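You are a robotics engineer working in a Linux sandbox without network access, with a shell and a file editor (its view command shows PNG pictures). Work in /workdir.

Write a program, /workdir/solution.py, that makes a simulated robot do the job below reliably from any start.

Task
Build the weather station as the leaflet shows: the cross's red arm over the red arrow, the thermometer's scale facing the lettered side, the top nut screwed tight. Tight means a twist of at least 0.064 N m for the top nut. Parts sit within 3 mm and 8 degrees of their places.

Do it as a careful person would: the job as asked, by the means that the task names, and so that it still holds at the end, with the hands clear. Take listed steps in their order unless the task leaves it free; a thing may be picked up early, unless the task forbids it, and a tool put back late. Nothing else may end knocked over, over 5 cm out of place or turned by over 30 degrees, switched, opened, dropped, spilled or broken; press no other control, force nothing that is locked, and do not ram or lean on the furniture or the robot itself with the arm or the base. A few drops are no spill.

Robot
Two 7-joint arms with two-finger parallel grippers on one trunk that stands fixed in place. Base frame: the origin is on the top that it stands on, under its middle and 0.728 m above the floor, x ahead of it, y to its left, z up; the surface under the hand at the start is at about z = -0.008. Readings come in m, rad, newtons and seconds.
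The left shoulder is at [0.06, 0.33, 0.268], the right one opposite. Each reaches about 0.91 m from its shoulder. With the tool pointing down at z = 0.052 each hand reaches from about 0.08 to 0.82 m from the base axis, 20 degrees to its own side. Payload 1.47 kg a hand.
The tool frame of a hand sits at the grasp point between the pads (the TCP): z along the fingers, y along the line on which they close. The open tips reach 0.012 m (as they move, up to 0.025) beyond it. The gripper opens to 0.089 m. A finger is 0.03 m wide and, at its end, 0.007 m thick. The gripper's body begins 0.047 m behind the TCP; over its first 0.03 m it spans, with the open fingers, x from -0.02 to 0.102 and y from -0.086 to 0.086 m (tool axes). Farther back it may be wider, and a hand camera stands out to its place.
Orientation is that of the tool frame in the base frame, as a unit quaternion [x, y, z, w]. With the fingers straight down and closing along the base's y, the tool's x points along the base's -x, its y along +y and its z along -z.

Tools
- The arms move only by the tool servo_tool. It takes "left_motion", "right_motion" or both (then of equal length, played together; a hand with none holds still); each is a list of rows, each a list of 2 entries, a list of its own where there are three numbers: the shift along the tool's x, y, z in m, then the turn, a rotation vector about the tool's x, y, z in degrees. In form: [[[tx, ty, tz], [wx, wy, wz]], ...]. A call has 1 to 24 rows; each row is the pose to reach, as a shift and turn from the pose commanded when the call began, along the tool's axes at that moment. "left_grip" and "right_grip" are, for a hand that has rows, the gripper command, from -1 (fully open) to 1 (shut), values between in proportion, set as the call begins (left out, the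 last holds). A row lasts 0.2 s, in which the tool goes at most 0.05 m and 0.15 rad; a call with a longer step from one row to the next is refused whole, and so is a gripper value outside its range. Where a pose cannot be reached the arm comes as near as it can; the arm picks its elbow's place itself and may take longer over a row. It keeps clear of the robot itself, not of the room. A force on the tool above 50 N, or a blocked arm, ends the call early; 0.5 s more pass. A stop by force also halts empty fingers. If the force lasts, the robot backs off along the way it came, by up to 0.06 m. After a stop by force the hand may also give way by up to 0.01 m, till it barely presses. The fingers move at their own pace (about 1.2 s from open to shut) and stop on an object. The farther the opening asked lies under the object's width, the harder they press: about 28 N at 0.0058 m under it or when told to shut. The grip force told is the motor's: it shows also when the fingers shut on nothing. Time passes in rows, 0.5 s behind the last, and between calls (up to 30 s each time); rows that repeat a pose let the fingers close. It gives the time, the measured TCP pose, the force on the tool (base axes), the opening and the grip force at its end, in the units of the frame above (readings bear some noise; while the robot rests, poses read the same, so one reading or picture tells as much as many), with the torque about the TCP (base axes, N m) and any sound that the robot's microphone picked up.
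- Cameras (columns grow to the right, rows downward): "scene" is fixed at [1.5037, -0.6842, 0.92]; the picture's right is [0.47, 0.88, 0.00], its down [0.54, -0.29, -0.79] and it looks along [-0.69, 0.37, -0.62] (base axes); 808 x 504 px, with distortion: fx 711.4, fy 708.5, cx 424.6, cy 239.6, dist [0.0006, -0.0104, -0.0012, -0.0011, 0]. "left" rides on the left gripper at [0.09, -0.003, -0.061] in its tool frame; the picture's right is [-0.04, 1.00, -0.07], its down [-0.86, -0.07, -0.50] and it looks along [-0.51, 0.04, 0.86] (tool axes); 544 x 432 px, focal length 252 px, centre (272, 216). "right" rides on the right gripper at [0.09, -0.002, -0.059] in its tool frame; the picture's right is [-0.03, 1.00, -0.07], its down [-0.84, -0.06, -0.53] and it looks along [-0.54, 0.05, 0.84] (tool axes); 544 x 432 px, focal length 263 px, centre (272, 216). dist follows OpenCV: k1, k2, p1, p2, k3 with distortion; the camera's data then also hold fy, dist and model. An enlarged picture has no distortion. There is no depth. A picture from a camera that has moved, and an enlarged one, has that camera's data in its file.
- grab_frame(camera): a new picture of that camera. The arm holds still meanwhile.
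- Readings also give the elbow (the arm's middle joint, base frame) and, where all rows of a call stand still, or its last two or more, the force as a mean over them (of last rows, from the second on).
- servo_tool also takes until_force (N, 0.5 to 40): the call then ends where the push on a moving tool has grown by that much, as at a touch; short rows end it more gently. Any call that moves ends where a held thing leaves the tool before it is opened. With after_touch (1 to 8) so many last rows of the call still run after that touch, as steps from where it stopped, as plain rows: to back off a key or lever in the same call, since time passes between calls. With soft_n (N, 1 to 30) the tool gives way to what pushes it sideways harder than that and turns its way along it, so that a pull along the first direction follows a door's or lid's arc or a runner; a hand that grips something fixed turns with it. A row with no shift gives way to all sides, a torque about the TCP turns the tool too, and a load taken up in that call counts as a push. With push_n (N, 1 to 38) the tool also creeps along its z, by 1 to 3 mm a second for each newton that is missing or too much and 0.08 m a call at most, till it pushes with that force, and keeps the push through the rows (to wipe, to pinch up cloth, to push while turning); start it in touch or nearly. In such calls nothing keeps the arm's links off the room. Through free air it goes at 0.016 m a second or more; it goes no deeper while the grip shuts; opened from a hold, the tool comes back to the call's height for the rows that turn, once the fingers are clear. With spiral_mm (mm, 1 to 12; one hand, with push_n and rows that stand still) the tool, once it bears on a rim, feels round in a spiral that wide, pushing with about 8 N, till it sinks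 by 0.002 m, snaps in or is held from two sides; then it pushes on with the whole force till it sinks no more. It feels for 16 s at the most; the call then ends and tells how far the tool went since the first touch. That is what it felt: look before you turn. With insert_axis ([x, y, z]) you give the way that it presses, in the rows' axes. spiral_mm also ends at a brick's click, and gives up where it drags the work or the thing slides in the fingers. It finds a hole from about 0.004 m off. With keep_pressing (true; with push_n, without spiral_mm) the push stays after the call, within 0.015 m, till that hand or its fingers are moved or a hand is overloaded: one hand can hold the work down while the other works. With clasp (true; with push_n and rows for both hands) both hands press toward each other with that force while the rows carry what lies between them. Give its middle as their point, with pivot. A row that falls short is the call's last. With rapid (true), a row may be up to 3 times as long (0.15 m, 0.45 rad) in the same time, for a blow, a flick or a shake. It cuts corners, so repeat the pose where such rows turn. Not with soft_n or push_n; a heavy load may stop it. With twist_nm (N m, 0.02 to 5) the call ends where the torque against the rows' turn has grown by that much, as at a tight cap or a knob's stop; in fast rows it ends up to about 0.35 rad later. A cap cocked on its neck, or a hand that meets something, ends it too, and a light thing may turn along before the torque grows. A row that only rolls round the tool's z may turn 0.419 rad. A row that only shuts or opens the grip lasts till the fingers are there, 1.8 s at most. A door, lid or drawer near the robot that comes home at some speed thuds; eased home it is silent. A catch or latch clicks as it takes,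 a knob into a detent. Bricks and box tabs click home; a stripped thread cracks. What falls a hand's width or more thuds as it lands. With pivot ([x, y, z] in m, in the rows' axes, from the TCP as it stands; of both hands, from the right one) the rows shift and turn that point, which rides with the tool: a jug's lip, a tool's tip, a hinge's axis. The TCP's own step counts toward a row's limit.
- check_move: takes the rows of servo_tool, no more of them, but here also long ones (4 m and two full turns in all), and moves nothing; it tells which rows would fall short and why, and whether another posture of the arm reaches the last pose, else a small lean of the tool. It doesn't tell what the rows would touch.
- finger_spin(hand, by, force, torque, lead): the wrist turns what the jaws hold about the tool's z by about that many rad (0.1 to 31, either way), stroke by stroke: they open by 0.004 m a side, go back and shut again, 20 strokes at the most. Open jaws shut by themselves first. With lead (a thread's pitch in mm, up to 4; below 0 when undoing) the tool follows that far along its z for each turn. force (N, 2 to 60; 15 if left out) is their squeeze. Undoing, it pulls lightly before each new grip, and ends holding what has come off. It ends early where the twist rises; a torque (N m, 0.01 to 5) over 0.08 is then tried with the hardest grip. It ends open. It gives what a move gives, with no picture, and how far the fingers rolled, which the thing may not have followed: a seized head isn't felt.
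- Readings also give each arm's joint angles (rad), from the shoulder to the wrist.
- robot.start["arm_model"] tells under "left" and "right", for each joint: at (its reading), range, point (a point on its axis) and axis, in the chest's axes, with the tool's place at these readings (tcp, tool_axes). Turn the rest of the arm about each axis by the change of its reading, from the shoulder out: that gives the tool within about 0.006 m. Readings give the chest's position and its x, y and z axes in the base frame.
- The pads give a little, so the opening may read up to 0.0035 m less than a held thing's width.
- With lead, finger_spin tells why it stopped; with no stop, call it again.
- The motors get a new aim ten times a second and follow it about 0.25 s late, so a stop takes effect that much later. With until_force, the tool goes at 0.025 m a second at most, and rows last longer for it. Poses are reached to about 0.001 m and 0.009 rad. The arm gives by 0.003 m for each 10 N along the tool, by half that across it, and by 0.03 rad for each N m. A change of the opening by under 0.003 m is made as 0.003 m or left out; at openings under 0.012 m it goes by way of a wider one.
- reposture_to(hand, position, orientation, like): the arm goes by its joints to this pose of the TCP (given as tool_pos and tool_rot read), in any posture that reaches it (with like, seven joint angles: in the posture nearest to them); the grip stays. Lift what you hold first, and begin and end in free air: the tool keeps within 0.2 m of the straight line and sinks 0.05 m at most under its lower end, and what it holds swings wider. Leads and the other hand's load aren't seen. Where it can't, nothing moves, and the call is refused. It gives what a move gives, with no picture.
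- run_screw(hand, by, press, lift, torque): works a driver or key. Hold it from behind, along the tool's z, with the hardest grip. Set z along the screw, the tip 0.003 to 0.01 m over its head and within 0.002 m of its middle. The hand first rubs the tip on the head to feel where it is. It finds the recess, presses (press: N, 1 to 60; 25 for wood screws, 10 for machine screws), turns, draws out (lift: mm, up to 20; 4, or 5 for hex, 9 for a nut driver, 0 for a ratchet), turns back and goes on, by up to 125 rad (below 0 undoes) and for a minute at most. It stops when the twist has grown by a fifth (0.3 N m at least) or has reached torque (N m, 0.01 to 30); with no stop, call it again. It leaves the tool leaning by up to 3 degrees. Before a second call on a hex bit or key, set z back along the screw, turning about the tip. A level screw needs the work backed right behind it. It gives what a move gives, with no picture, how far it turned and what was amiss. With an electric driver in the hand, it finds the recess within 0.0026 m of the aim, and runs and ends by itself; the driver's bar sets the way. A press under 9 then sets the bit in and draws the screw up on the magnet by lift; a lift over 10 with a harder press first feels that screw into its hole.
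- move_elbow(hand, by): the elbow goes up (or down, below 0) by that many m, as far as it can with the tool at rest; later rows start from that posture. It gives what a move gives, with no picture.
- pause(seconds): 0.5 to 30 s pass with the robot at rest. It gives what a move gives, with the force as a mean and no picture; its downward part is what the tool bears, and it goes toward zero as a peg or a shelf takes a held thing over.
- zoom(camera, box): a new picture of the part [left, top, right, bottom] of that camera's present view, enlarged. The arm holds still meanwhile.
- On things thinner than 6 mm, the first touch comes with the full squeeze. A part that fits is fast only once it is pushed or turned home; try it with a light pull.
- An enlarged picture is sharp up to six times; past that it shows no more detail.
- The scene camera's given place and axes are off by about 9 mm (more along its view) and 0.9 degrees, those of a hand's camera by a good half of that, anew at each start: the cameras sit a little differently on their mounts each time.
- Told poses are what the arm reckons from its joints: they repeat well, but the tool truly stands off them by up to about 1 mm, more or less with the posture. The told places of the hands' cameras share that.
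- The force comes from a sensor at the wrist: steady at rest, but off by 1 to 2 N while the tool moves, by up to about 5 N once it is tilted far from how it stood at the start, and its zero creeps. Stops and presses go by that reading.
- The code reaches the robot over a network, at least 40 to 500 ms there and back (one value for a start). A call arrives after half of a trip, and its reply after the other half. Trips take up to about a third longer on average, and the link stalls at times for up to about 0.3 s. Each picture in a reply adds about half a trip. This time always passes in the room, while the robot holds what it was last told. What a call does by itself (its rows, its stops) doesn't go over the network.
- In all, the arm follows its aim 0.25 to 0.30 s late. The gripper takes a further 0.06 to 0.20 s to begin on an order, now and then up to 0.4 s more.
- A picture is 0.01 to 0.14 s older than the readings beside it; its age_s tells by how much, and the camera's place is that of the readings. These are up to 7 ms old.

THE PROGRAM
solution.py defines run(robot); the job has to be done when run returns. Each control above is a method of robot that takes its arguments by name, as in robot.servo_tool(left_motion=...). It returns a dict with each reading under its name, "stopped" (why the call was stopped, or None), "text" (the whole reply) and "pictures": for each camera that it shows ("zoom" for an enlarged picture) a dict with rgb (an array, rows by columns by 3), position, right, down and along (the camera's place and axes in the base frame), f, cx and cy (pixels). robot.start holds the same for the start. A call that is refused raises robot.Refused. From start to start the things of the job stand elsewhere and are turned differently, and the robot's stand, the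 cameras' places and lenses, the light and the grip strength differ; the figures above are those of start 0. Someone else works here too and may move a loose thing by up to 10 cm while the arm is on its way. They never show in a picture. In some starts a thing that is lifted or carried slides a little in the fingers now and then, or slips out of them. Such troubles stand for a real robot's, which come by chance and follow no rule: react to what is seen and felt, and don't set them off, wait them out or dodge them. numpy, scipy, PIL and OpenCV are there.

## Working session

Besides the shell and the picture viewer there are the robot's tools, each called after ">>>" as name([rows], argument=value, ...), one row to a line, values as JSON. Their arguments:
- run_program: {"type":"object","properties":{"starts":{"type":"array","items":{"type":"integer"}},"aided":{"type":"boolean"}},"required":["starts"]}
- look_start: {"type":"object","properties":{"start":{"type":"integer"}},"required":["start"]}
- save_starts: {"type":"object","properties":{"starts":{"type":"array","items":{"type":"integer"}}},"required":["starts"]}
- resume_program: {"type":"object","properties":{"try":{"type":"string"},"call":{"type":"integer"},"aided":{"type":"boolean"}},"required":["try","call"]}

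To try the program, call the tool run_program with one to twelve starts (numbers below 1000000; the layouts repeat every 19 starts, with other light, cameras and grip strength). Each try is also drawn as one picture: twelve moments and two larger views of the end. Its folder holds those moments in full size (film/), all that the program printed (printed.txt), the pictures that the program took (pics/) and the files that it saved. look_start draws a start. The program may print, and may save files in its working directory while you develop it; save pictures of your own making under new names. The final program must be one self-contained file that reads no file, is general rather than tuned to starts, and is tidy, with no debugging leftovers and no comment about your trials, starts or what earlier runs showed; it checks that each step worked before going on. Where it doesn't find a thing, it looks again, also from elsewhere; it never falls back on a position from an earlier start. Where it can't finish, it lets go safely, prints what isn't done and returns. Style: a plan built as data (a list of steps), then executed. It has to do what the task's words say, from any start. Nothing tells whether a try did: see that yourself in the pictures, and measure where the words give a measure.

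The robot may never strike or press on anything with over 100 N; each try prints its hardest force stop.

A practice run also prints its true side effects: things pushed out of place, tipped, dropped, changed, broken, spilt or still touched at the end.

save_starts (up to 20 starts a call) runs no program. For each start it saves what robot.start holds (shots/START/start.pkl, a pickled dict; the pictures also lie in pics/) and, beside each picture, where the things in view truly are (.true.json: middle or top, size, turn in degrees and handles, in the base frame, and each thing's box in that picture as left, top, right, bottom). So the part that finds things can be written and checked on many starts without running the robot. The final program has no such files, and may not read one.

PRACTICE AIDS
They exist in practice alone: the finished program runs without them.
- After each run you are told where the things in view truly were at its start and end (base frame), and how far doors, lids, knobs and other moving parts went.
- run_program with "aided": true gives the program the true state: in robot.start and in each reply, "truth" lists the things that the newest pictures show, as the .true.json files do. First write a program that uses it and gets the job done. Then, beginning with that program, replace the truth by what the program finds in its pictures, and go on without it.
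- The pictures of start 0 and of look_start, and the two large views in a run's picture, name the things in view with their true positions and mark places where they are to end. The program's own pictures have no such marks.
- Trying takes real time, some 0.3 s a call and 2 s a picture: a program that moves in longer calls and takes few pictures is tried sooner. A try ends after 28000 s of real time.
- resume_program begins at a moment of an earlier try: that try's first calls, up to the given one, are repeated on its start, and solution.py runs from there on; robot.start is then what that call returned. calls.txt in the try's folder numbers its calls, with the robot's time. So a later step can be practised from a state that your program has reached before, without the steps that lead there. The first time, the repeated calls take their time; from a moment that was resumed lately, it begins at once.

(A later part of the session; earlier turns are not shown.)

```bash
cd /workdir && cat src/60_site.py
```

```text
# ---------------------------------------------------------------------------
# The site: where things are believed to be, and where an arm has room among them.
# ---------------------------------------------------------------------------

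BASE_HEIGHT, BOARD_HEIGHT = 28 * MM, 9 * MM
TRUNK = np.array([(0, 0, 0.02, 0.065), (-0.02, 0, 0.09, 0.07)] + [(-0.01, 0, z, 0.04) for z in np.arange(0.15, 0.9, 0.04)])
STANDOFF, HOVER = 0.08, 0.03
LET_GO = 12     # the millimetres by which the jaws open to let go
PLACE_TOLERANCE, TURN_TOLERANCE = 3 * MM, 7
SWAY = 0.02     # how far a thing that stands in the base may lean, in rad
GLIMPSED, SEEN, SURE = 0.36, 0.62, 0.8


@dataclass(eq=False)
class Thing:
    name: str
    kind: Kind
    pose: np.ndarray = None
    lost_at: np.ndarray = None
    fitted: bool = False
    poor_grasps: list = field(default_factory=list)

    @property
    def shape(self):
        return self.kind.shape

    @property
    def middle(self):
        return apply_one(self.pose, self.shape.middle)

    @property
    def corners(self):
        return apply(self.pose, self.shape.corners)

    def lose(self):
        self.lost_at, self.pose = self.middle, None


@dataclass
class Transfer:
    arm: Arm
    grip: Grip
    grasp: np.ndarray
    opening: float
    cost: float


class Site:
    def __init__(self, arms):
        self.arms = arms
        self.things = {name: Thing(name, kind) for name, kind in {**FIXTURES, **PARTS}.items()}
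        self.daring = 0     # from 0 to 1: how much of their safety margins the arms give up

    @property
    def base(self):
        return self.things["base"].pose

    @property
    def centre(self):
        """The point of the board under the middle of the base."""
        return origin(self.base) - BASE_HEIGHT * Z

    def holder(self, thing):
        return self.things.get(f"{thing.name} holder")

    def note(self, thing, pose):
        """Takes a thing as found. Where a thing is first found, there is also its holder."""
        thing.pose = pose
        if thing.kind.holder and not self.holder(thing):
            holder = Thing(f"{thing.name} holder", Kind(thing.kind.holder), pose)
            self.things[holder.name] = holder

    def known(self, *but):
        return [thing for thing in self.things.values() if thing.pose is not None and thing not in but]

    def bodies(self, *but):
        return [(thing.shape, thing.pose) for thing in self.known(self.things["board"], *but)]

    def outside(self, name, points):
        """How far points lie outside the footprint of the base or the board; below 0 inside."""
        shape, pose = self.things[name].shape, self.things[name].pose
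        local = apply(inv(pose), np.reshape(points, (-1, 3))) - shape.middle
        return (abs(local) - np.ptp(shape.corners, axis=0) / 2)[:, :2].max(1).reshape(np.shape(points)[:-1])

    def ground(self, points, margin=0.0):
        """The height of the base, the board or the table under each point."""
        return (origin(self.base)[2] - BASE_HEIGHT * (self.outside("base", points) > margin)
                - BOARD_HEIGHT * (self.outside("board", points) > margin))

    def floor(self, points):
        """The height that a hand keeps above: that of the ground, plus the tallest thing not yet found."""
        missing = [np.ptp(thing.shape.corners[:, 2]) for thing in self.things.values() if thing.pose is None]
        return self.ground(points, 2 * MM) + max(missing, default=0)

    def rebase(self, board):
        """Moves all beliefs along with the board to its better known pose. Gives that move."""
        move = board @ inv(self.things["board"].pose)
        for thing in self.known():
            thing.pose = move @ thing.pose
        return move

    def obstacles(self, arm, *but):
        clouds = [as_balls(apply(thing.pose, thing.shape.cloud), 7 * MM * (thing.name == "leaflet"))
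                  for thing in self.known(self.things["board"], *but)]
        return np.vstack([TRUNK, *clouds] + [other.at_rest for other in self.arms if other is not arm])

    def gap(self, arm, poses, boxes, balls):
        """For each pose of some boxes that an arm carries, their distance to the balls, its column and the floor."""
        corners = apply(poses, np.vstack(mirrored(boxes)))
        return np.minimum(box_gaps(poses, boxes, np.vstack([balls, arm.column])),
                          (corners[..., 2] - self.floor(corners)).min(1))

    def room(self, arm, tools, opening, balls, least_ease=-1):
        """For each tool pose: the arm's ease, the gap round the gripper and the gap round the links."""
        joints, ease = arm.postures(tools)
        hand_gap, link_gap = np.zeros((2, len(tools)))
        live = ease >= least_ease
        if live.any():
            hand_gap[live] = self.gap(arm, tools[live], gripper_boxes(opening), balls)
            link_gap[live] = ball_gaps(arm.link_balls(joints[live]), balls)
        return ease, hand_gap, link_gap

    def effort(self, arm, stations, opening, balls):
        """What it costs to pass through the stations (stacks of tool poses); infinite where it is not safe."""
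        cost = np.zeros(len(stations[0]))
        for tools in stations:
            live = np.isfinite(cost)
            if live.any():
                ease, hand_gap, link_gap = self.room(arm, tools[live], opening, balls, 1 - self.daring / 2)
                strain = 2 * ramp(ease, 4, 1) ** 2 + 4 * ramp(hand_gap, 5 * MM, MM) + 4 * ramp(link_gap, 0.04, 0)
                safe = (hand_gap > (1.5 - 1.4 * self.daring) * MM) & (link_gap > -8 * MM * self.daring)
                cost[live] = np.where(safe, np.maximum(cost[live], strain), np.inf)
        return cost

    def pick_effort(self, arm, thing, grasps, opening):
        tools = thing.pose @ grasps
        stations = [tools, tools @ shift(-STANDOFF * Z), tools @ shift(-0.025 * Z), shift(0.05 * Z) @ tools]
        cost = self.effort(arm, stations, opening, self.obstacles(arm))
        for poor in thing.poor_grasps:
            cost += 3 * (abs(tools[:, :3, 1] @ poor[:3, 1]) > 0.9) * (norm(origin(tools - poor), axis=1) < 0.03)
        for i in np.flatnonzero(np.isfinite(cost)):
            cost[i] += 4 * self.hidden_share(thing, stations[1][i] @ arm.mount)
        return cost

    def put_effort(self, arm, thing, grip, grasp, goals, rise):
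        tools = goals @ grasp
        stations = [tools, shift(rise * Z) @ tools, shift(0.025 * Z) @ tools]
        return self.effort(arm, stations, grip.opening(LET_GO), self.obstacles(arm, thing))

    def hidden_share(self, thing, eye):
        points = apply(thing.pose, thing.shape.skin[::50])
        near = [other for other in self.known(thing, self.things["board"])
                if norm(other.middle - thing.middle) < other.shape.radius + 0.12]
        return np.mean(np.any([other.shape.hides(other.pose, origin(eye), points) for other in near], axis=0))

    def plan_transfer(self, thing, goals, goal_costs, rise, stances):
        """The cheapest transfer that takes the thing to one of the goals, or None.
        stances(grip, grasps) tells for each grasp how the thing ends at a goal, and what that costs."""
        groups = []
        for grip in thing.kind.grips:
            grasps, costs = grip.grasps(thing.shape)
            ends, end_costs = stances(grip, grasps)
            costs = np.round(costs + end_costs + tilt_cost(thing.pose @ grasps)) + 6 * (grip != thing.kind.grips[0])
            groups += [(cost, grip, grasps[costs == cost], ends[costs == cost]) for cost in np.unique(costs)]
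        best, least = None, np.inf
        arms = sorted(self.arms, key=lambda arm: arm.reluctance(thing.middle))
        for (cost, grip, grasps, ends), arm, narrow in itertools.product(ranked(groups)[::-1], arms, (0, 1)):
            cost += narrow + arm.reluctance(thing.middle)
            if cost >= least:
                continue
            opening = grip.opening(10 if narrow else 18)
            costs = cost + self.pick_effort(arm, thing, grasps, opening)
            for i in np.argsort(costs)[:2 if len(goals) > 20 else 8]:
                if costs[i] < least:
                    put_costs = goal_costs + self.put_effort(arm, thing, grip, ends[i] @ grasps[i], goals, rise)
                    if (total := costs[i] + put_costs.min()) < least:
                        best, least = Transfer(arm, grip, grasps[i], opening, total), total - 0.3
        return best

    def plan_fitting(self, step):
        """A transfer of the step's part straight to its seat."""
        thing = self.things[step.part]
        steepest = 1 if step.screwed else min(35 + lean(thing.pose) / 4 + 30 * self.daring, STEEPEST)

        def stances(grip, grasps):
            return shift(0 * origin(grasps)), tilt_cost(grasps, 0 if grip.spare else steepest)

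        seats, lifts, costs = self.ways_in(step)
        return self.plan_transfer(thing, shift(np.outer(lifts, Z)) @ seats, costs, step.way + HOVER, stances)

    def plan_relay(self, thing):
        """A transfer of the thing to a free place, where it ends as nearly upright as it can."""
        return self.plan_transfer(thing, *self.free_places(thing), 0.05, thing.kind.stances)

    def ways_down(self, arm):
        """Tool poses in which to leave the arm's load on the ground, best first.
        A thing that cannot yet be set upright is laid so that it is best to take next."""
        thing, grasp = arm.load, inv(arm.held)
        places, costs = self.free_places(thing)
        places = places @ thing.kind.stances(arm.grip, grasp[None])[0]
        costs += self.put_effort(arm, thing, arm.grip, grasp, places, 0.05)
        order = np.argsort(costs)[:min(np.isfinite(costs).sum(), 24)]
        for i in order[lean(places[order]) > 70]:
            later = self.plan_relay(replace(thing, pose=places[i]))
            costs[i] += later.cost if later else 100
        return places[sorted(order, key=costs.item)] @ grasp

    def ways_in(self, step):
        """The poses in which the step's part may end, the heights above them to let go at, and the costs."""
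        socket = self.things[step.onto].pose
        turns, lifts = block(step.turns, (0, 4, 8, 11) if step.slides else (0,)).T
        seats = socket @ shift(np.multiply(step.seat, MM)) @ turn(Z, turns + heading(self.base[:3, 0]) - heading(socket[:3, 0]))
        return seats, lifts * MM, 0.1 * lifts

    def in_place(self, step):
        """Whether the step's part is believed to sit as it should."""
        thing, seat = self.things[step.part], self.ways_in(step)[0][0]
        off = apply_one(thing.pose - seat, thing.shape.middle * Z)
        sway = SWAY * (thing.middle - origin(self.base))[2]
        turned = abs(heading((inv(seat) @ thing.pose)[:3, 0])) if len(step.turns) == 1 else 0
        return (max(norm(off[:2]) - sway, abs(off[2])) < PLACE_TOLERANCE
                and max(lean(thing.pose), turned) < TURN_TOLERANCE)

    def move_base(self, pose):
        """Moves the beliefs about the base and all that is built on it."""
        move = pose @ inv(self.base)
        for thing in self.known():
            if thing.fitted or thing.name == "base":
                thing.pose = move @ thing.pose

    def neighbours(self, thing):
        """The loose things and holders that stand within a finger's reach of this one."""
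        return [other for other in self.known(thing) if other.name not in FIXTURES and not other.fitted
                and norm((apply(other.pose, other.shape.cloud) - thing.middle)[:, :2], axis=1).min() < 0.06]

    def way_out(self, thing):
        """How far a thing has to go straight up to be free of what it stands in or on."""
        tops = [other.corners[:, 2].max() for other in self.known(thing)
                if norm((origin(other.pose) - origin(thing.pose))[:2]) < 0.02]
        return max([0.04] + [top - thing.corners[:, 2].min() + 0.02 for top in tops])

    def free_places(self, thing):
        """Poses on bare board from which an arm can go on to the base, and their costs."""
        grid = apply(self.base, block(np.arange(-0.36, 0.37, 0.02), np.arange(-0.15, 0.12, 0.02), [-BASE_HEIGHT]))
        taken = np.vstack([apply(other.pose, other.shape.cloud) for other in self.known(thing, self.things["board"])])
        space = np.minimum(cdist(grid[:, :2], taken[:, :2]).min(1) - thing.shape.radius, 0.02 - self.outside("board", grid))
        reach = np.min([np.maximum(abs(norm((grid - arm.shoulder)[:, :2], axis=1) - 0.48),
                                   norm((origin(self.base) - arm.shoulder)[:2]) - 0.52) for arm in self.arms], axis=0)
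        costs = 3 * ramp(space, 0.07, 0.02) + 3 * norm(grid - origin(self.base), axis=1) + 100 * ((space < 0.02) | (reach > 0.17))
        chosen = []
        for i in np.argsort(costs):
            if costs[i] < 100 and len(chosen) < 5 and all(norm(grid[i] - grid[j]) > 0.08 for j in chosen):
                chosen.append(i)
        turns = turn(Z, np.arange(0, 360, 30))
        return (shift(grid[chosen])[:, None] @ turns).reshape(-1, 4, 4), np.repeat(costs[chosen], len(turns))

    def lookouts(self, arm, point, distance):
        """Tool poses in free air from which the arm's camera looks at the point, from this far or farther."""
        direction, pitch, bank = block(range(0, 360, 30), (0, -20, 20), (0, -15, 15)).T
        for farther in (0, 0.06, 0.12, 0.2, 0.3):
            slant = 1 + 4 * farther
            tools = (shift(point) @ turn(Z, direction) @ DOWNWARD @ turn(Y, slant * pitch) @ turn(X, slant * bank)
                     @ shift(-apply_one(arm.mount, (distance + farther) * unit(np.array([0, -0.15, 1])))))
            ease, hand_gap, link_gap = self.room(arm, tools, FULL_OPENING, self.obstacles(arm), 2)
            tools = tools[(ease >= 2) & (np.minimum(hand_gap, link_gap) >= 0.035)]
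            if len(tools) >= 8:
                return tools
        raise Trouble(f"the {arm.side} arm has no place to look from")

    def varied_lookouts(self, arm, point, count, feature):
        """Some lookouts whose cameras differ as much as they can in a feature, in the order of the wrist's roll."""
        tools = self.lookouts(arm, point, 0.28)
        clear = [not any(shape.hides(pose, eye, point[None]) for shape, pose in self.bodies())
                 for eye in origin(tools @ arm.mount)]
        tools = tools[clear] if sum(clear) >= 8 else tools
        apart = cdist(*[feature(tools @ arm.mount).reshape(len(tools), -1)] * 2)
        chosen = [apart.sum(1).argmin()]
        while len(chosen) < count:
            chosen.append(apart[chosen].min(0).argmax())
        return sorted(tools[chosen], key=lambda tool: arm.to_polar(tool)[3])

    def best_lookout(self, arm, thing):
        tools = self.lookouts(arm, thing.middle, 0.2 + thing.shape.radius)
        polar = arm.to_polar(tools)
        costs = 0.01 * norm(polar[:, 4:], axis=1) + 0.002 * abs(polar[:, 3] - arm.to_polar(arm.tool)[3])
        return tools[np.argmin(costs + [4 * self.hidden_share(thing, tool @ arm.mount) for tool in tools])]

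    def route(self, arm, goal):
        """The lowest way for the tool to the goal that keeps well clear of everything, or None."""
        balls = self.obstacles(arm, arm.load)

        def gaps(tools):
            _, hand, links = self.room(arm, tools, arm.opening, balls)
            if arm.load:
                x, y, z = arm.load.shape.corners.T
                box = np.array([[(x.min(), x.max()), (0, abs(y).max()), (z.min(), z.max())]])
                hand = np.minimum(hand, self.gap(arm, tools @ arm.held, box, balls))
            return hand, links

        ends = np.array([arm.tool, goal])
        hand_ends, link_ends = gaps(ends)
        farthest = arm.to_polar(ends)[:, 1].max()
        best, least = None, 0.012 + 0.02 * self.daring
        for height in np.arange(origin(ends)[:, 2].min(), 0.52, 0.035):
            for distance in [1] + [d for d in (0.58, 0.45) if d < farthest]:
                path = arm.swing(goal, height, distance)
                if arm.postures(path)[1][len(path) // 8:].min() <= 0:
                    continue
                hand_gap, link_gap = gaps(path)
                away = 0.15 * cdist(origin(path), origin(ends))
                lack = max((np.minimum((hand_ends + away).min(1) - 3 * MM, 0.025) - hand_gap).max(),
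                           (np.minimum((link_ends + away).min(1) - 3 * MM, 0.03) - link_gap).max())
                if lack <= 0:
                    return path
                if lack < least and min(3 * hand_gap.min(), link_gap.min()) > -8 * MM * self.daring:
                    best, least = path, lack
        return best

    def swivel_for(self, arm, path):
        """The swivel of the elbow to set out with, so that the shoulder and the links stay clear along a path."""
        swivels = np.array([arm.joints[2], 0.3, 0, -0.3, -0.6, -0.9, -1.2])
        starts, ease = arm.postures(np.tile(arm.tool, (len(swivels), 1, 1)), swivels)
        starts[0], ease[0] = arm.joints, 1
        tracks = arm.drift(starts, path)
        joints = tracks.reshape(-1, 7)
        gaps = ball_gaps(np.hstack([arm.link_balls(joints), arm.housing(joints)]), self.obstacles(arm, arm.load))
        strain = 400 * np.maximum(0.008 - gaps, 0) + 4 * ramp(arm.leeway(joints), 0.15, -0.1)
        costs = strain.reshape(tracks.shape[:2]).max(1) + (tracks[:, -1, 2] - WORK_SWIVEL) ** 2 + 0.7 * (swivels != swivels[0])
        return swivels[np.where(ease > 0, costs, np.inf).argmin()]

    def laid(self, shape, pose, point, view):
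        """The pose moved along the sight of one of the shape's points until it stands on the ground."""
        pixel, attitude = view.project(apply_one(pose, point)), shift(-origin(pose)) @ pose
        above = apply_one(attitude, point)[2] - lowest_point(attitude, shape.corners)
        for _ in range(2):
            level = 0 if self.base is None else self.ground(apply_one(pose, shape.middle * Z))
            if shape is BASE and self.base is not None:
                level = self.centre[2]
            pose = shift(view.lands(pixel, level + above) - apply_one(attitude, point)) @ attitude
        return pose

    def search(self, thing, view, centre, extent):
        """Looks through a view for the thing, within the extent of the centre.
        Gives (agreement, pose) for each likely place, best first."""
        kind = thing.kind if self.holder(thing) else thing.kind.packed
        shape, bodies = kind.shape, self.bodies(thing)
        colour, anchor, radius = kind.spot.colour, np.multiply(kind.spot.point, MM), kind.spot.radius * MM

        def astray(points):
            outside = 0 * points[..., 0] if self.base is None else self.outside("board", points)
            return abs(outside - np.clip(outside, *np.multiply(kind.off_board, MM)))

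        def examine(spot, rest):
            guesses = shift(spot) @ kind.attitudes(rest, 4) @ shift(-anchor)
            turning = len(guesses) > 1
            grain = max(shape.radius / 32 * turning, 0.7 * MM)
            score, pose = lock_on(shape, [self.laid(shape, guess, anchor, view) for guess in guesses],
                                  view, bodies, 1.6 * radius, grain)
            if score < GLIMPSED:
                return 0, pose
            pose = refine(shape, self.laid(shape, pose, shape.middle, view), [view], bodies,
                          (0.01, 0.01, 0.0005, 0.3, 0.3, 5 * turning), (3 * grain, 1.5 * grain, max(grain / 2, MM)))
            middle = apply_one(pose, shape.middle)
            if not view.shows(middle[None], bodies)[0] or view.shows(apply(pose, shape.skin), bodies).mean() < 0.5:
                return 0, pose
            return agreement(shape, pose, view, bodies) - 0.03 * (rest != 0) - 0.5 * astray(middle), pose

        height = centre[2] + anchor[2] - shape.corners[:, 2].min()
        spots = blobs(view, colour, radius, height, centre, extent)
        if thing.name in PARTS:
            raised = view.lands(view.project(spots), height + BASE_HEIGHT)
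            on_base = np.flatnonzero(self.outside("base", raised) < 0)
            spots = np.insert(spots, on_base, raised[on_base], axis=0)
        spots = spots[view.shows(spots, bodies) & (astray(spots) < 0.17)]
        found = []
        for spot in spots[np.argsort(astray(spots) > 0, kind="stable")][:kind.spot.rivals]:
            found.append(ranked(examine(spot, rest) for rest in kind.rests)[0])
            if found[-1][0] > SURE and not shape.clear:
                break
        return ranked(item for item in found if item[0] > GLIMPSED)
```

```bash
cd /workdir && cat src/70_eyes.py
```

```text
# ---------------------------------------------------------------------------
# The eyes: taking pictures, and correcting beliefs by them.
# ---------------------------------------------------------------------------

DEBUG=0
FINE = (3 * MM, 1.5 * MM, 0.8 * MM, 0.6 * MM)


class Eyes:
    def __init__(self, link, site):
        self.link, self.site = link, site
        self.scene = Camera("scene", link.readings["pictures"]["scene"])

    def outlook(self, camera):
        """The camera's whole view as it stands now, but with no new picture."""
        view = View.of(camera.picture, camera)
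        for arm in self.site.arms:
            view.limbs.append((gripper_shape(round(arm.opening, 3)), arm.tool))
            if arm.camera is camera:
                view.told = arm.tool @ arm.mount
            else:
                view.limbs.append((Balls(arm.link_balls(arm.joints[None])[0]), np.eye(4)))
        return view

    def zoom(self, whole, low, high):
        box = np.round(np.clip([low, high], 0, whole.size)).astype(int).ravel().tolist()
        picture = self.link.call("zoom", camera=whole.camera.name, box=box)["pictures"]["zoom"]
        return View.of(picture, whole.camera, whole.limbs)

    def look(self, camera, points, border):
        """A new picture of some points, with a border in metres."""
        whole = self.outlook(camera)
        pixels, margin = whole.project(points), border / whole.grain(points.mean(0))
        low, high = np.clip([pixels.min(0) - margin, pixels.max(0) + margin], 0, whole.size)
        size = whole.size * np.clip(((high - low) / whole.size).max(), 1 / 6, 1)
        low = np.clip((low + high - size) / 2, 0, whole.size - size)
        return self.zoom(whole, low, low + size)

    def panorama(self, camera, tiles):
        """A new picture of the camera's whole view, put together from tiles x tiles enlarged ones."""
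        whole = self.outlook(camera)
        wide = replace(whole, rgb=np.zeros((*whole.size[::-1] * tiles, 3), np.uint8),
                       focal=whole.focal * tiles, centre=(whole.centre + 0.5) * tiles - 0.5)
        for cell in np.ndindex(tiles, tiles):
            low = whole.size * cell / tiles
            tile = self.zoom(whole, low - whole.size / 130, low + whole.size * (1 / tiles + 1 / 130))
            scale = wide.focal / tile.focal
            cv2.warpAffine(tile.rgb, np.column_stack([np.diag(scale), wide.centre - scale * tile.centre]),
                           tuple(wide.size), wide.rgb, cv2.INTER_LINEAR, cv2.BORDER_TRANSPARENT)
            wide.told = tile.told
        return wide

    def calibrate(self, views, shape, camera_spread, base_spread):
        """Corrects the views' camera by the base, which is level. Gives the base's pose.
        The spreads are a shift (m) and a turn (degrees) each."""
        base, bodies = self.site.base, self.site.bodies(self.site.things["base"])
        spread = np.repeat([camera_spread[0], np.radians(camera_spread[1]), base_spread[0], 0, np.radians(base_spread[1])],
                           (3, 3, 3, 2, 1))
        poses = []
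        for view in views:
            score, pose = lock_on(BASE, base @ turn(Z, np.arange(-3, 4)), view, bodies, 0.04, 2 * MM)
            if score < 0.3:
                raise Trouble(f"the {view.camera.name} camera does not show the base")
            poses.append(refine(shape, pose, [view], bodies, (0.01, 0.01, 0.01, 1, 1, 1), (8 * MM, 4 * MM, 2 * MM)))

        def place(x, view):
            return view.eye @ inv(view.told @ nudge(x[:6] * spread[:6])) @ base @ nudge(x[6:] * spread[6:])

        x = fit(shape, views, place, 12, bodies, (2 * MM, 2 * MM, 1.5 * MM, MM), 100, poses) * spread
        camera, base = views[0].camera, base @ nudge(x[6:])
        camera.correction = nudge(x[:6])
        samples = []
        for view in views:
            points = apply(base, BOARD.skin[BOARD.normal[:, 2] > 0.9])
            u, v = np.round(view.project(points[view.shows(points, [(BASE, base)])])).astype(int).T
            samples.append(view.rgb[v, u])
        camera.grey = np.median(np.vstack(samples), axis=0)
        return base

    def track(self, thing, guess, views, span):
        """Follows a loose thing that lies within the span of the guess in the last view.
        It is taken to rest flat on the ground unless it clearly doesn't. Gives (agreement, pose)."""
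        shape, view, bodies = thing.shape, views[-1], self.site.bodies(thing)
        turning = thing.kind.period > 0 or 10 < lean(guess) < 170
        guesses = about(apply_one(guess, shape.middle), turn(Z, np.arange(-12, 13, 4) if turning else [0])) @ guess
        locked = lock_on(shape, guesses, view, bodies, span, max(shape.radius / 60, 0.6 * MM))[1]
        free = refine(shape, locked, [view], bodies, (0.01, 0.01, 0.004, 3, 3, 5 * turning), FINE[:2])
        free = refine(shape, free, views, bodies, (0.005, 0.005, 0.005, 6, 6, 3 * turning), FINE)
        found = [(agreement(shape, free, view, bodies) - 0.06, free)]
        holder = self.site.holder(thing)
        whole = thing.kind.packed.shape if holder and norm(origin(holder.pose - free)) < 0.02 else shape
        for pose in (locked, free):
            pose = self.site.laid(whole, levelled(pose, shape.middle, thing.kind.rests), shape.middle, view)
            pose = refine(shape, pose, views, bodies, (0.005, 0.005, 0.0004, *[thing.kind.play] * 2, 3 * turning), FINE)
            found.append((agreement(shape, pose, view, bodies), pose))
        return ranked(found)[0]

    def identify(self, thing, point, views):
        """Finds a thing that may lie or lean any way near the point, in views from several sides.
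        Gives (agreement, pose)."""
        shape, bodies = thing.shape, self.site.bodies(thing)
        grain = max(shape.radius / 36, 0.8 * MM)

        def rate(middle, attitudes):
            guesses = shift(middle) @ attitudes @ shift(-shape.middle)
            locks = zip(*[slide(shape, guesses, view, bodies, 0.03, grain) for view in views])
            return ranked((sum(score for score, _ in row), attitude, np.array([pose for _, pose in row]))
                          for attitude, row in zip(attitudes, locks))

        found = []
        for rest in thing.kind.rests:
            starts = []
            for _, attitude, poses in rate(point, thing.kind.attitudes(rest, 6)):
                if all(norm(rotvec_of(attitude.T @ other)) > 0.6 for other, _ in starts):
                    starts.append((attitude, poses))
            for attitude, poses in starts[:2]:
                for step in (14, 14, 8, 4):
                    middle = meeting_point(views, apply_one(poses, shape.middle))
                    _, attitude, poses = rate(middle, wobbles(step) @ attitude)[0]
                pose = refine(shape, poses[0], views, bodies, (0.03, 0.03, 0.03, 8, 8, 8), (2 * grain, *FINE), None, poses)
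                score = np.mean([agreement(shape, pose, view, bodies) for view in views])
                points = apply(pose, shape.cloud)
                afloat = abs((points[:, 2] - self.site.ground(points, -3 * MM)).min())
                found.append((score - 0.015 * (lean(pose) > 100) - 0.05 * ramp(afloat, 2 * MM, 9 * MM), score, pose))
        if DEBUG: print([f'{s:.2f}/{lean(p):.0f}' for s,_,p in ranked(found)[:4]],end=' ')
        return ranked(found)[0][1:]

    def track_seated(self, thing, seat, view):
        """Follows a part that should be at the height of its seat. Gives (agreement, pose)."""
        shape, bodies = thing.shape, self.site.bodies(thing)
        guesses = seat @ turn(Z, np.arange(-24, 25, 4) if thing.kind.period else [0])
        pose = lock_on(shape, guesses, view, bodies, 0.015, max(shape.radius / 60, 0.6 * MM))[1]
        pose = refine(shape, pose, [view], bodies, (0.003, 0.003, 0.0001, 1, 1, 5 * (thing.kind.period > 0)), FINE)
        return agreement(shape, pose, view, bodies), pose

    def track_load(self, arm, views):
        """Finds how the arm's upright load sits between the pads. It is taken not to have slid unless it clearly has.
        Gives (agreement, pose in the tool's frame)."""
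        shape, pinch, view = arm.load.shape, arm.grip.pinch, views[0]
        tool = view.told @ inv(arm.mount)
        guess = tool @ arm.held
        axes = shift(apply_one(guess, pinch)) @ turn(Z, heading(tool[:3, 1]) - 90)
        up, roll = -tool[:3, 2], 8 * arm.grip.rolls
        widest = roll * max(arm.offers, 1) ** 2
        turned = lock_on(shape, guess @ turn(Z, np.arange(-widest, widest + 1, 2)), view, [], 0.003, 0.5 * MM, up)[1]
        steady = refine(shape, shift(origin(guess - turned)) @ turned, views, [], (0.002, 0.001, 0, 0.1, 0.3, roll),
                        FINE[1:], axes, [turned] * len(views))
        found = [(agreement(shape, steady, view, []), steady)]
        drops, swings = block(np.arange(-24, 7, 3) * MM, range(-20, 21, 4)).T
        guesses = shift(np.outer(drops, up)) @ axes @ turn(Y, swings) @ inv(axes) @ guess
        for _, pose in ranked(slide(shape, guesses, view, [], 0.015, 0.6 * MM, up))[:3]:
            pose = refine(shape, pose, views, [], (0.002, 0.001, 0.002, 0.1, 2, roll), FINE, axes)
            sideways = abs(apply_one(inv(axes) @ pose, pinch)[0])
            found.append((agreement(shape, pose, view, []) - 0.04 - 0.06 * ramp(sideways, MM, 3 * MM), pose))
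        score, pose = ranked(found)[0]
        return score, inv(tool) @ pose

    def track_base(self, view):
        """Follows the base and what is built on it, which can slide a little on the board. Gives the agreement."""
        base, bodies = self.site.base, self.site.bodies(self.site.things["base"])
        pose = lock_on(BASE, base @ turn(Z, np.arange(-4, 5)), view, bodies, 0.03, 2 * MM)[1]
        pose = refine(BASE, pose, [view], bodies, (0.005, 0.005, 0, 0, 0, 2), FINE[:3])
        score = agreement(BASE, pose, view, bodies)
        if score > SEEN and norm(apply(pose - base, BASE.corners), axis=1).max() > 2 * MM:
            self.site.move_base(pose)
        return score

    def track_socket(self, thing, views, arm):
        """Corrects the pose of the base, or of a thing that stands in it with a little play, past the arm's load."""
        play = 0.1 if thing.name == "base" else 1
        spread = (0.001, 0.001, 0.0004, play, play, 3 * play * (thing.kind.period > 0))
        views = [replace(view, limbs=[*view.limbs, (arm.load.shape, view.told @ inv(arm.mount) @ arm.held)])
                 for view in views]
        bodies, pose = self.site.bodies(thing, arm.load), thing.pose
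        if arm.offers > 1:
            pose = lock_on(thing.shape, [pose], views[0], bodies, 0.008, 0.5 * MM)[1]
        return refine(thing.shape, pose, views, bodies, spread, (5 * MM, *FINE), pose)

    def read_scale(self, thermometer, view):
        """Turns the belief about the upright thermometer so that its scale is on its -y, with the bulb near its foot.
        Gives the side that the view shows: "scale", "back" or None."""
        pose = thermometer.pose
        facing = unit(apply_one(inv(pose), origin(view.eye)) - THERMOMETER.middle)[1]
        face = block(range(-8, 9), [4 * np.sign(facing)], range(21, 76)) * MM
        face = face[view.shows(apply(pose, face), self.site.bodies(thermometer))]
        if abs(facing) < 0.25 or len(face) < 500:
            return None
        u, v = np.round(view.project(apply(pose, face))).astype(int).T
        tinted = np.maximum(view.likeness("orange"), view.likeness("red"))[v, u]
        if 0.28 < tinted.mean() < 0.6:
            return None
        side = "scale" if tinted.mean() < 0.5 else "back"
        if (side == "scale") == (facing > 0):
            pose = pose @ turn(Z, 180)
        bulb, top = (tinted[abs(face[:, 2] - z * MM) < 5 * MM] for z in (25.5, 64.5))
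        if side == "scale" and len(bulb) >= len(top) > 100 and top.mean() > bulb.mean() + 0.12:
            pose = pose @ about(THERMOMETER.middle, turn(Y, 180))
        thermometer.pose = pose
        return side
```

```bash
cd /workdir && cat src/80_builder.py
```

```text
# ---------------------------------------------------------------------------
# The builder: carries out the plan, and checks each step.
# ---------------------------------------------------------------------------

ATTEMPTS = 18   # at one step
OFFERS = 3      # of a part to its socket with one hold
PECKS = 14
SPOTS = block(*[np.arange(-4.5, 4.6, 0.25) * MM] * 2, [0])     # where a socket may truly lie, from where it is seen
HITS = ramp(cdist(SPOTS, SPOTS), 0.9 * MM, 0.1 * MM)           # how likely an aim at one spot finds it at another


class Builder:
    def __init__(self, robot):
        self.link = Link(robot)
        self.arms = [Arm(self.link, side) for side in ("left", "right")]
        self.site = Site(self.arms)
        self.eyes = Eyes(self.link, self.site)
        self.things = self.site.things
        self.first_view = None

    # Moving about.

    def travel(self, arm, goal, *onward):
        """Takes the tool to the goal, in a posture that also suits the poses that come after it."""
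        path = self.site.route(arm, goal)
        if path is None:
            raise Trouble(f"there is no clear way for the {arm.side} arm")
        arm.swivel_to(self.site.swivel_for(arm, [*path, *onward]))
        arm.follow(path)
        if arm.load:
            arm.load.pose = arm.tool @ arm.held

    def park(self, arm):
        if norm(origin(arm.tool) - origin(arm.rest)) > 0.02:
            self.travel(arm, arm.rest)
            arm.swivel_to(REST_SWIVEL)

    def employ(self, arm):
        """Gives the site to this arm, whose camera is calibrated on the base the first time.
        All beliefs move to where this arm reckons them. Gives that move."""
        for other in self.arms:
            if other is not arm:
                self.park(other)
        if arm.board is None:
            views = []
            for tool in self.site.varied_lookouts(arm, origin(self.site.base), 4, axes_of):
                self.travel(arm, tool)
                views.append(self.eyes.look(arm.camera, self.things["base"].corners, 0.03))
            base = self.eyes.calibrate(views, BASE, (0.005, 0.5), (0.02, 2))
            arm.board = base @ inv(self.site.base) @ self.things["board"].pose
        scene, move = self.eyes.outlook(self.eyes.scene), self.site.rebase(arm.board)
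        scene.camera.correction = inv(scene.told) @ move @ scene.eye
        return move

    def nearest_arm(self, point):
        return min(self.arms, key=lambda arm: arm.reluctance(point))

    # Finding things.

    def survey(self):
        """Lifts the arms out of the way and finds the base, the leaflet and all parts."""
        if self.site.base is None:
            for arm in self.arms:
                arm.glide(shift(Z * max(0.34 - origin(arm.tool)[2], 0)) @ arm.tool)
            for arm in self.arms:
                arm.reposture(arm.rest, REST_SWIVEL)
            self.first_view = self.find_site()
        for thing in list(self.things.values()):
            if thing.pose is None:
                self.find(thing, views=[self.first_view])

    def find_site(self):
        """Finds the base, and all that is plain to see round it. Gives the view that showed them."""
        for camera in (self.eyes.scene, *[arm.camera for arm in self.arms]):
            view = self.eyes.panorama(camera, 3)
            found = self.site.search(self.things["base"], view, np.array([0.45, 0, 0]), 0.7)
            if found and found[0][0] > SEEN:
                break
        else:
            raise Trouble("the base is not in sight")
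        self.things["base"].pose = self.things["board"].pose = levelled(found[0][1])
        self.site.rebase(self.eyes.calibrate([view], BASE + BOARD, (0.009, 0.9), (0.02, 2)))
        for thing in list(self.things.values()):
            if thing.pose is None and not thing.shape.clear:
                for score, pose in self.site.search(thing, view, self.site.centre, 0.65)[:1]:
                    if score > (SEEN if thing.name in FIXTURES else SURE) and lean(pose) < 10:
                        self.site.note(thing, pose)
        return view

    def sweep(self, near):
        """New views of the site: from the scene camera with the arms away, then from the hands."""
        for arm in self.arms:
            self.park(arm)
        yield self.eyes.panorama(self.eyes.scene, 3)
        spots = apply(self.site.base, block((-0.3, 0, 0.3), (-0.08, 0.14), [-BASE_HEIGHT]))
        for spot in [near, *sorted(spots, key=lambda spot: norm(spot - near))]:
            arm = self.nearest_arm(spot)
            self.employ(arm)
            for tool in self.site.varied_lookouts(arm, spot, 2, origin):
                self.travel(arm, tool)
                yield self.eyes.panorama(arm.camera, 2)

    def likely_points(self, thing, views):
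        """Where the thing's middle may be, going by the given views and then by new ones."""
        near = self.site.centre if thing.lost_at is None else np.append(thing.lost_at[:2], self.site.centre[2])
        for view in itertools.chain(views, self.sweep(near)):
            found = ranked((score - 0.3 * max(norm(origin(pose) - near), 0.1), inv(view.eye) @ pose)
                           for score, pose in self.site.search(thing, view, self.site.centre, 0.65))
            for _, relative in found[:3]:
                yield apply_one(view.eye @ relative, thing.shape.middle)

    def find(self, thing, hints=(), views=()):
        """Seeks a thing at the hinted points and then in pictures, until a look from all sides bears it out."""
        board, tried, found = self.things["board"], [], []
        for point in itertools.chain(hints, self.likely_points(thing, views)):
            if all(norm(point - other) > 0.015 for other in tried):
                tried.append(point)
                score, pose = self.examine(thing, point)
                found.append((score, inv(board.pose) @ pose))
                if ranked(found)[0][0] > thing.shape.typical - 0.02 * len(found) or len(found) == 12:
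                    break
        if not found or ranked(found)[0][0] < SEEN:
            raise Trouble(f"the {thing.name} is nowhere to be seen")
        self.site.note(thing, board.pose @ ranked(found)[0][1])

    def close_views(self, thing, point, count):
        """New views of a point from several sides."""
        arm = self.nearest_arm(point)
        point = apply_one(self.employ(arm), point)
        for tool in self.site.varied_lookouts(arm, point, count, origin):
            self.travel(arm, tool)
            yield point, self.eyes.look(arm.camera, point[None], thing.shape.radius + 0.03)

    def examine(self, thing, point):
        points, views = zip(*self.close_views(thing, point, 3))
        return self.eyes.identify(thing, points[0], views)

    def look_round(self, arm, thing):
        """Corrects the poses of a thing's neighbours, as far as the hand's camera sees them."""
        for other in self.site.neighbours(thing):
            score, pose = self.eyes.track(other, other.pose, [self.eyes.look(arm.camera, other.corners, 0.02)], 0.008)
            if score > SEEN:
                other.pose = pose

    def inspect(self, thing):
        """Makes sure of a thing and its neighbours by a close look."""
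        arm = self.nearest_arm(thing.middle)
        self.employ(arm)
        self.travel(arm, self.site.best_lookout(arm, thing))
        self.sight(arm, thing, [], 0.025)
        self.look_round(arm, thing)

    def sight(self, arm, thing, views, span):
        """Adds a close view of a loose thing to the views and corrects its pose."""
        views.append(self.eyes.look(arm.camera, thing.corners, span + 0.005))
        score, pose = self.eyes.track(thing, thing.pose, views, span)
        if score < SEEN:
            thing.lose()
            raise Trouble(f"the {thing.name} was not where it had been")
        thing.pose = pose

    def find_scale(self, thermometer):
        """Makes out which way round the upright thermometer stands."""
        sides = [self.eyes.read_scale(thermometer, self.eyes.look(self.eyes.scene, thermometer.corners, 0.02))]
        views = self.close_views(thermometer, thermometer.middle, 4)
        while "scale" not in sides and len(sides) <= 4:
            sides.append(self.eyes.read_scale(thermometer, next(views)[1]))
        if not any(sides):
            thermometer.lose()
            raise Trouble("the thermometer's scale is not to be made out")

    # Taking things up and setting them down.

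    def grasp(self, thing, transfer):
        """Takes hold of a thing as planned, looking at it twice on the way."""
        arm, grip, grasp, opening = transfer.arm, transfer.grip, transfer.grasp, transfer.opening
        self.employ(arm)
        arm.set_opening(opening)
        self.travel(arm, thing.pose @ grasp @ shift(-STANDOFF * Z), thing.pose @ grasp)
        self.look_round(arm, thing)
        thing.poor_grasps.append(thing.pose @ grasp)
        views = []
        for span, back in ((0.02, 0.035), (0.004, 0.012)):
            self.sight(arm, thing, views, span)
            if not np.isfinite(self.site.pick_effort(arm, thing, grasp[None], opening)[0]):
                raise Trouble(f"the {thing.name} has to be taken another way")
            arm.approach(thing.pose @ grasp @ shift(-max(back, (grip.depth + 12) * MM) * Z))
        arm.approach(thing.pose @ grasp)
        arm.set_opening(grip.opening(-grip.squeeze))
        if not arm.holds(grip):
            arm.set_opening(opening)
            thing.lose()
            raise Trouble(f"the jaws did not close on the {thing.name}")
        thing.poor_grasps.pop()
        arm.load, arm.grip, arm.held, arm.offers = thing, grip, inv(grasp), 0

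    def lift(self, arm):
        arm.glide(shift(self.site.way_out(arm.load) * Z) @ arm.tool, 0.008)

    def let_go(self, arm):
        thing, arm.load = arm.load, None
        thing.pose = arm.tool @ arm.held
        arm.set_opening(arm.grip.opening(LET_GO))
        return thing

    def release(self, arm, rise):
        self.let_go(arm)
        arm.glide(shift(rise * Z) @ arm.tool, 0.012)

    def set_down(self, arm):
        """Leaves the load on a free place. What may tip or roll, or would not fit, has to be looked at anew."""
        thing = arm.load
        for tool in self.site.ways_down(arm):
            if self.site.route(arm, shift(0.05 * Z) @ tool) is not None:
                break
        else:
            raise Trouble(f"there is nowhere to set the {thing.name} down")
        self.travel(arm, shift(0.05 * Z) @ tool, tool)
        if thing.kind.holder and lean(goal := tool @ arm.held) < 1:
            self.weigh_up(arm, [])
            tool = goal @ inv(arm.held)
            arm.glide(shift(0.04 * Z) @ tool, 0.01)
        arm.feel(shift(-5 * MM * Z) @ tool, 3)
        self.release(arm, 0.05)
        if arm.offers > OFFERS or lean(thing.pose) > 8 and thing.name != "thermometer":
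            thing.lose()

    def locate(self, step):
        """Makes sure that it is known where and how the step's part lies."""
        thing = self.things[step.part]
        if thing.pose is None:
            hints = [thing.lost_at, apply_one(self.site.ways_in(step)[0][0], thing.shape.middle * Z)]
            if norm((hints[0] - hints[1])[:2]) > 0.03:
                hints = hints[:int(hints[0][2] - self.site.centre[2] < thing.shape.radius)]
            self.find(thing, hints)
        if thing.name == "thermometer" and abs(thing.pose[2, 2]) > 0.9:
            self.find_scale(thing)

    def fetch(self, step):
        """Gets hold of the step's part with a hand that can fit it, by way of other places if need be."""
        thing = self.things[step.part]
        for attempt in range(6):
            if transfer := self.site.plan_fitting(step):
                self.grasp(thing, transfer)
                return transfer.arm
            if attempt == 0:
                self.inspect(thing)
            elif transfer := self.site.plan_relay(thing):
                self.grasp(thing, transfer)
                self.lift(transfer.arm)
                self.set_down(transfer.arm)
                self.locate(step)
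            else:
                break
        raise Trouble(f"no arm can bring the {thing.name} to its place")

    # Fitting things.

    def choose_way_in(self, arm, step):
        """The seat, and the height above it to let go at, that suit the present grasp best."""
        seats, lifts, costs = self.site.ways_in(step)
        goals = shift(np.outer(lifts, Z)) @ seats
        costs = costs + self.site.put_effort(arm, arm.load, arm.grip, inv(arm.held), goals, step.way + HOVER)
        costs += 0.004 * abs(arm.to_polar(goals @ inv(arm.held))[:, 3] - arm.to_polar(arm.tool)[3])
        askew = step.screwed and tilt(arm.held) > 5
        if askew or arm.grip.spare or arm.offers > OFFERS or not np.isfinite(costs.min()):
            self.set_down(arm)
            raise Trouble(f"the {step.part} has to be taken anew")
        return seats[costs.argmin()], lifts[costs.argmin()]

    def weigh_up(self, arm, views):
        """Measures how the upright load sits in the fingers."""
        arm.check_load()
        score, held = self.eyes.track_load(arm, [self.eyes.look(arm.camera, arm.load.corners, 0.012), *views])
        if score < GLIMPSED and self.site.daring < 1:
            arm.offers = OFFERS
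            raise Trouble(f"it is not clear how the {arm.load.name} sits in the fingers")
        before, arm.held = arm.held, held
        if norm(apply(held - before, [0 * Z, 0.05 * Z]), axis=1).max() > 6 * MM:
            raise Trouble(f"the {arm.load.name} has moved in the fingers")

    def find_base(self):
        base = self.things["base"]
        for view in self.sweep(origin(base.pose)):
            for score, pose in self.site.search(base, view, self.site.centre, 0.2)[:1]:
                if score > SEEN:
                    return self.site.move_base(levelled(pose))
        raise Trouble("the base is not in sight")

    def aim(self, arm, step):
        """Holds the part to either side of its socket and measures both. Gives its seat and where to let go."""
        thing, socket = arm.load, self.things[step.onto]
        arm.offers += 1
        seat, lift = self.choose_way_in(arm, step)
        believed = socket.pose
        hovers = shift((step.way + HOVER) * Z) @ seat @ inv(arm.held) @ shift(np.outer((0.02, -0.02, 0), Y))
        roomy = np.isfinite(self.site.put_effort(arm, thing, arm.grip, np.eye(4), hovers, 0)) | (False, False, True)
        first, *others = hovers[roomy][:2]
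        self.travel(arm, first, seat @ inv(arm.held))
        if self.eyes.track_base(self.eyes.look(arm.camera, self.things["base"].corners, 0.04)) < SEEN and arm.offers == 1:
            self.find_base()
            raise Trouble("the base had to be sought")

        def look():
            marks = [origin(seat), apply_one(seat, step.way * Z), origin(arm.tool @ arm.held)]
            return self.eyes.look(arm.camera, np.array(marks), 0.03)

        views = [look()]
        self.weigh_up(arm, views)
        for tool in others:
            arm.glide(tool, 0.01)
            views.append(look())
        move = self.eyes.track_socket(socket, views, arm) @ inv(believed)
        return move @ seat @ turn(Z, 0 if step.onto == "base" else -heading(move[:3, 0])), lift

    def insert(self, arm, step):
        """Lowers the part to its seat. Where it catches, it is lifted a little and tried at the next likeliest spot."""
        seat, lift = self.aim(arm, step)
        enough = step.way + 3 * MM if step.screwed else max(step.free_way, lift + 2 * MM)
        end = step.way - 4 * MM if step.screwed else lift or -4 * MM

        def tool(spot, height):
            return seat @ shift(spot + height * Z) @ inv(arm.held)

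        arm.glide(tool(0 * Z, step.way + HOVER - 5 * MM), 0.01)
        height, odds = step.way + 6 * MM, (1 + (norm(SPOTS, axis=1) / MM) ** 2) ** -2.5
        for _ in range(PECKS * arm.offers):
            spot = SPOTS[np.argmax(HITS @ odds)]
            arm.glide(tool(spot, height + 2 * MM), 0.008)
            if not arm.feel(tool(spot, max(end, step.free_way - 2 * MM)), 2.5, 0.7 * MM):
                arm.feel(tool(spot, end), 3.5)
            foot = origin(inv(seat) @ arm.tool @ arm.held)
            spot, height = foot * (1, 1, 0), foot[2]
            arm.check_load()
            if height < enough:
                return seat
            odds *= 0.15 + ramp(norm(SPOTS - spot, axis=1) - step.play(height), -0.4 * MM, 0.2 * MM)
            arm.servo([tool(spot, height + 2 * MM)])
        raise Trouble(f"the {step.part} did not go home")

    def screw_tight(self, arm, seat):
        """Spins the nut down its thread until it is tight. A nut that sticks high up is backed off."""
        for _ in range(5):
            stopped = self.link.call("finger_spin", hand=arm.side, by=25, torque=NUT_TORQUE, lead=THREAD_PITCH)["stopped"]
            if stopped:
                break
        if origin(inv(seat) @ arm.tool @ arm.held)[2] > 4 * MM:
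            self.link.call("finger_spin", hand=arm.side, by=-25, lead=-THREAD_PITCH)
            raise Trouble("the nut did not run down its thread")
        if "torque asked for" not in (stopped or ""):
            raise Trouble("the nut did not come tight")

    def check(self, arm, step, seat):
        """Looks whether the part sits where it should."""
        thing = self.things[step.part]
        view = self.eyes.look(arm.camera, apply(seat, thing.shape.corners), 0.025)
        score, thing.pose = self.eyes.track_seated(thing, seat, view)
        if score < SEEN or not self.site.in_place(step):
            thing.lose()
            raise Trouble(f"the {thing.name} does not seem to sit in its place")
        self.locate(step)
        if not self.site.in_place(step):
            raise Trouble(f"the {thing.name} is the wrong way round")

    def carry_out(self, step):
        thing = self.things[step.part]
        arm, seat = next((arm for arm in self.arms if arm.load), None), None
        if arm is None:
            self.locate(step)
            if self.site.in_place(step) and not step.screwed:
                return
            arm = self.fetch(step)
            seat = self.site.ways_in(step)[0][0]
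            if not step.screwed or norm(origin(seat) - origin(thing.pose)) > step.way + 2 * MM:
                seat = None
                self.lift(arm)
        if seat is None:
            seat = self.insert(arm, step)
        if step.screwed:
            self.screw_tight(arm, seat)
        self.release(arm, (apply_one(seat, (step.way + HOVER) * Z) - origin(arm.tool @ arm.held))[2])
        self.check(arm, step, seat)

    def recover(self):
        """Notes what the hands have lost in a trouble, and draws them clear."""
        for arm in self.arms:
            if arm.load and not arm.holds(arm.grip):
                self.let_go(arm).lose()
            rise = min(origin(self.site.base)[2] + 0.2 - origin(arm.tool)[2], 0.13) if self.site.base is not None else 0
            if rise > 0.01:
                arm.servo(arm.line(shift(rise * Z) @ arm.tool, 0.01))

    def persist(self, task, *arguments):
        for attempt in range(ATTEMPTS):
            self.site.daring = ramp(attempt, 1, 4)
            try:
                if attempt:
                    self.recover()
                task(*arguments)
                return True
            except Trouble as trouble:
                print(f"Trouble: {trouble}")
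        return False

    def stand_clear(self):
        for arm in self.arms:
            if arm.load:
                self.set_down(arm)
            self.park(arm)

    def build(self):
        if self.persist(self.survey):
            for step in PLAN:
                if not self.persist(self.carry_out, step):
                    self.persist(self.recover)
                    break
                self.things[step.part].fitted = True
                print(f"The {step.part} is in its place.")
            self.persist(self.stand_clear)
        undone = [step.part for step in PLAN if not self.things[step.part].fitted]
        print(f"Not fitted: {', '.join(undone)}." if undone else "The weather station is built.")


def run(robot):
    Builder(robot).build()
```

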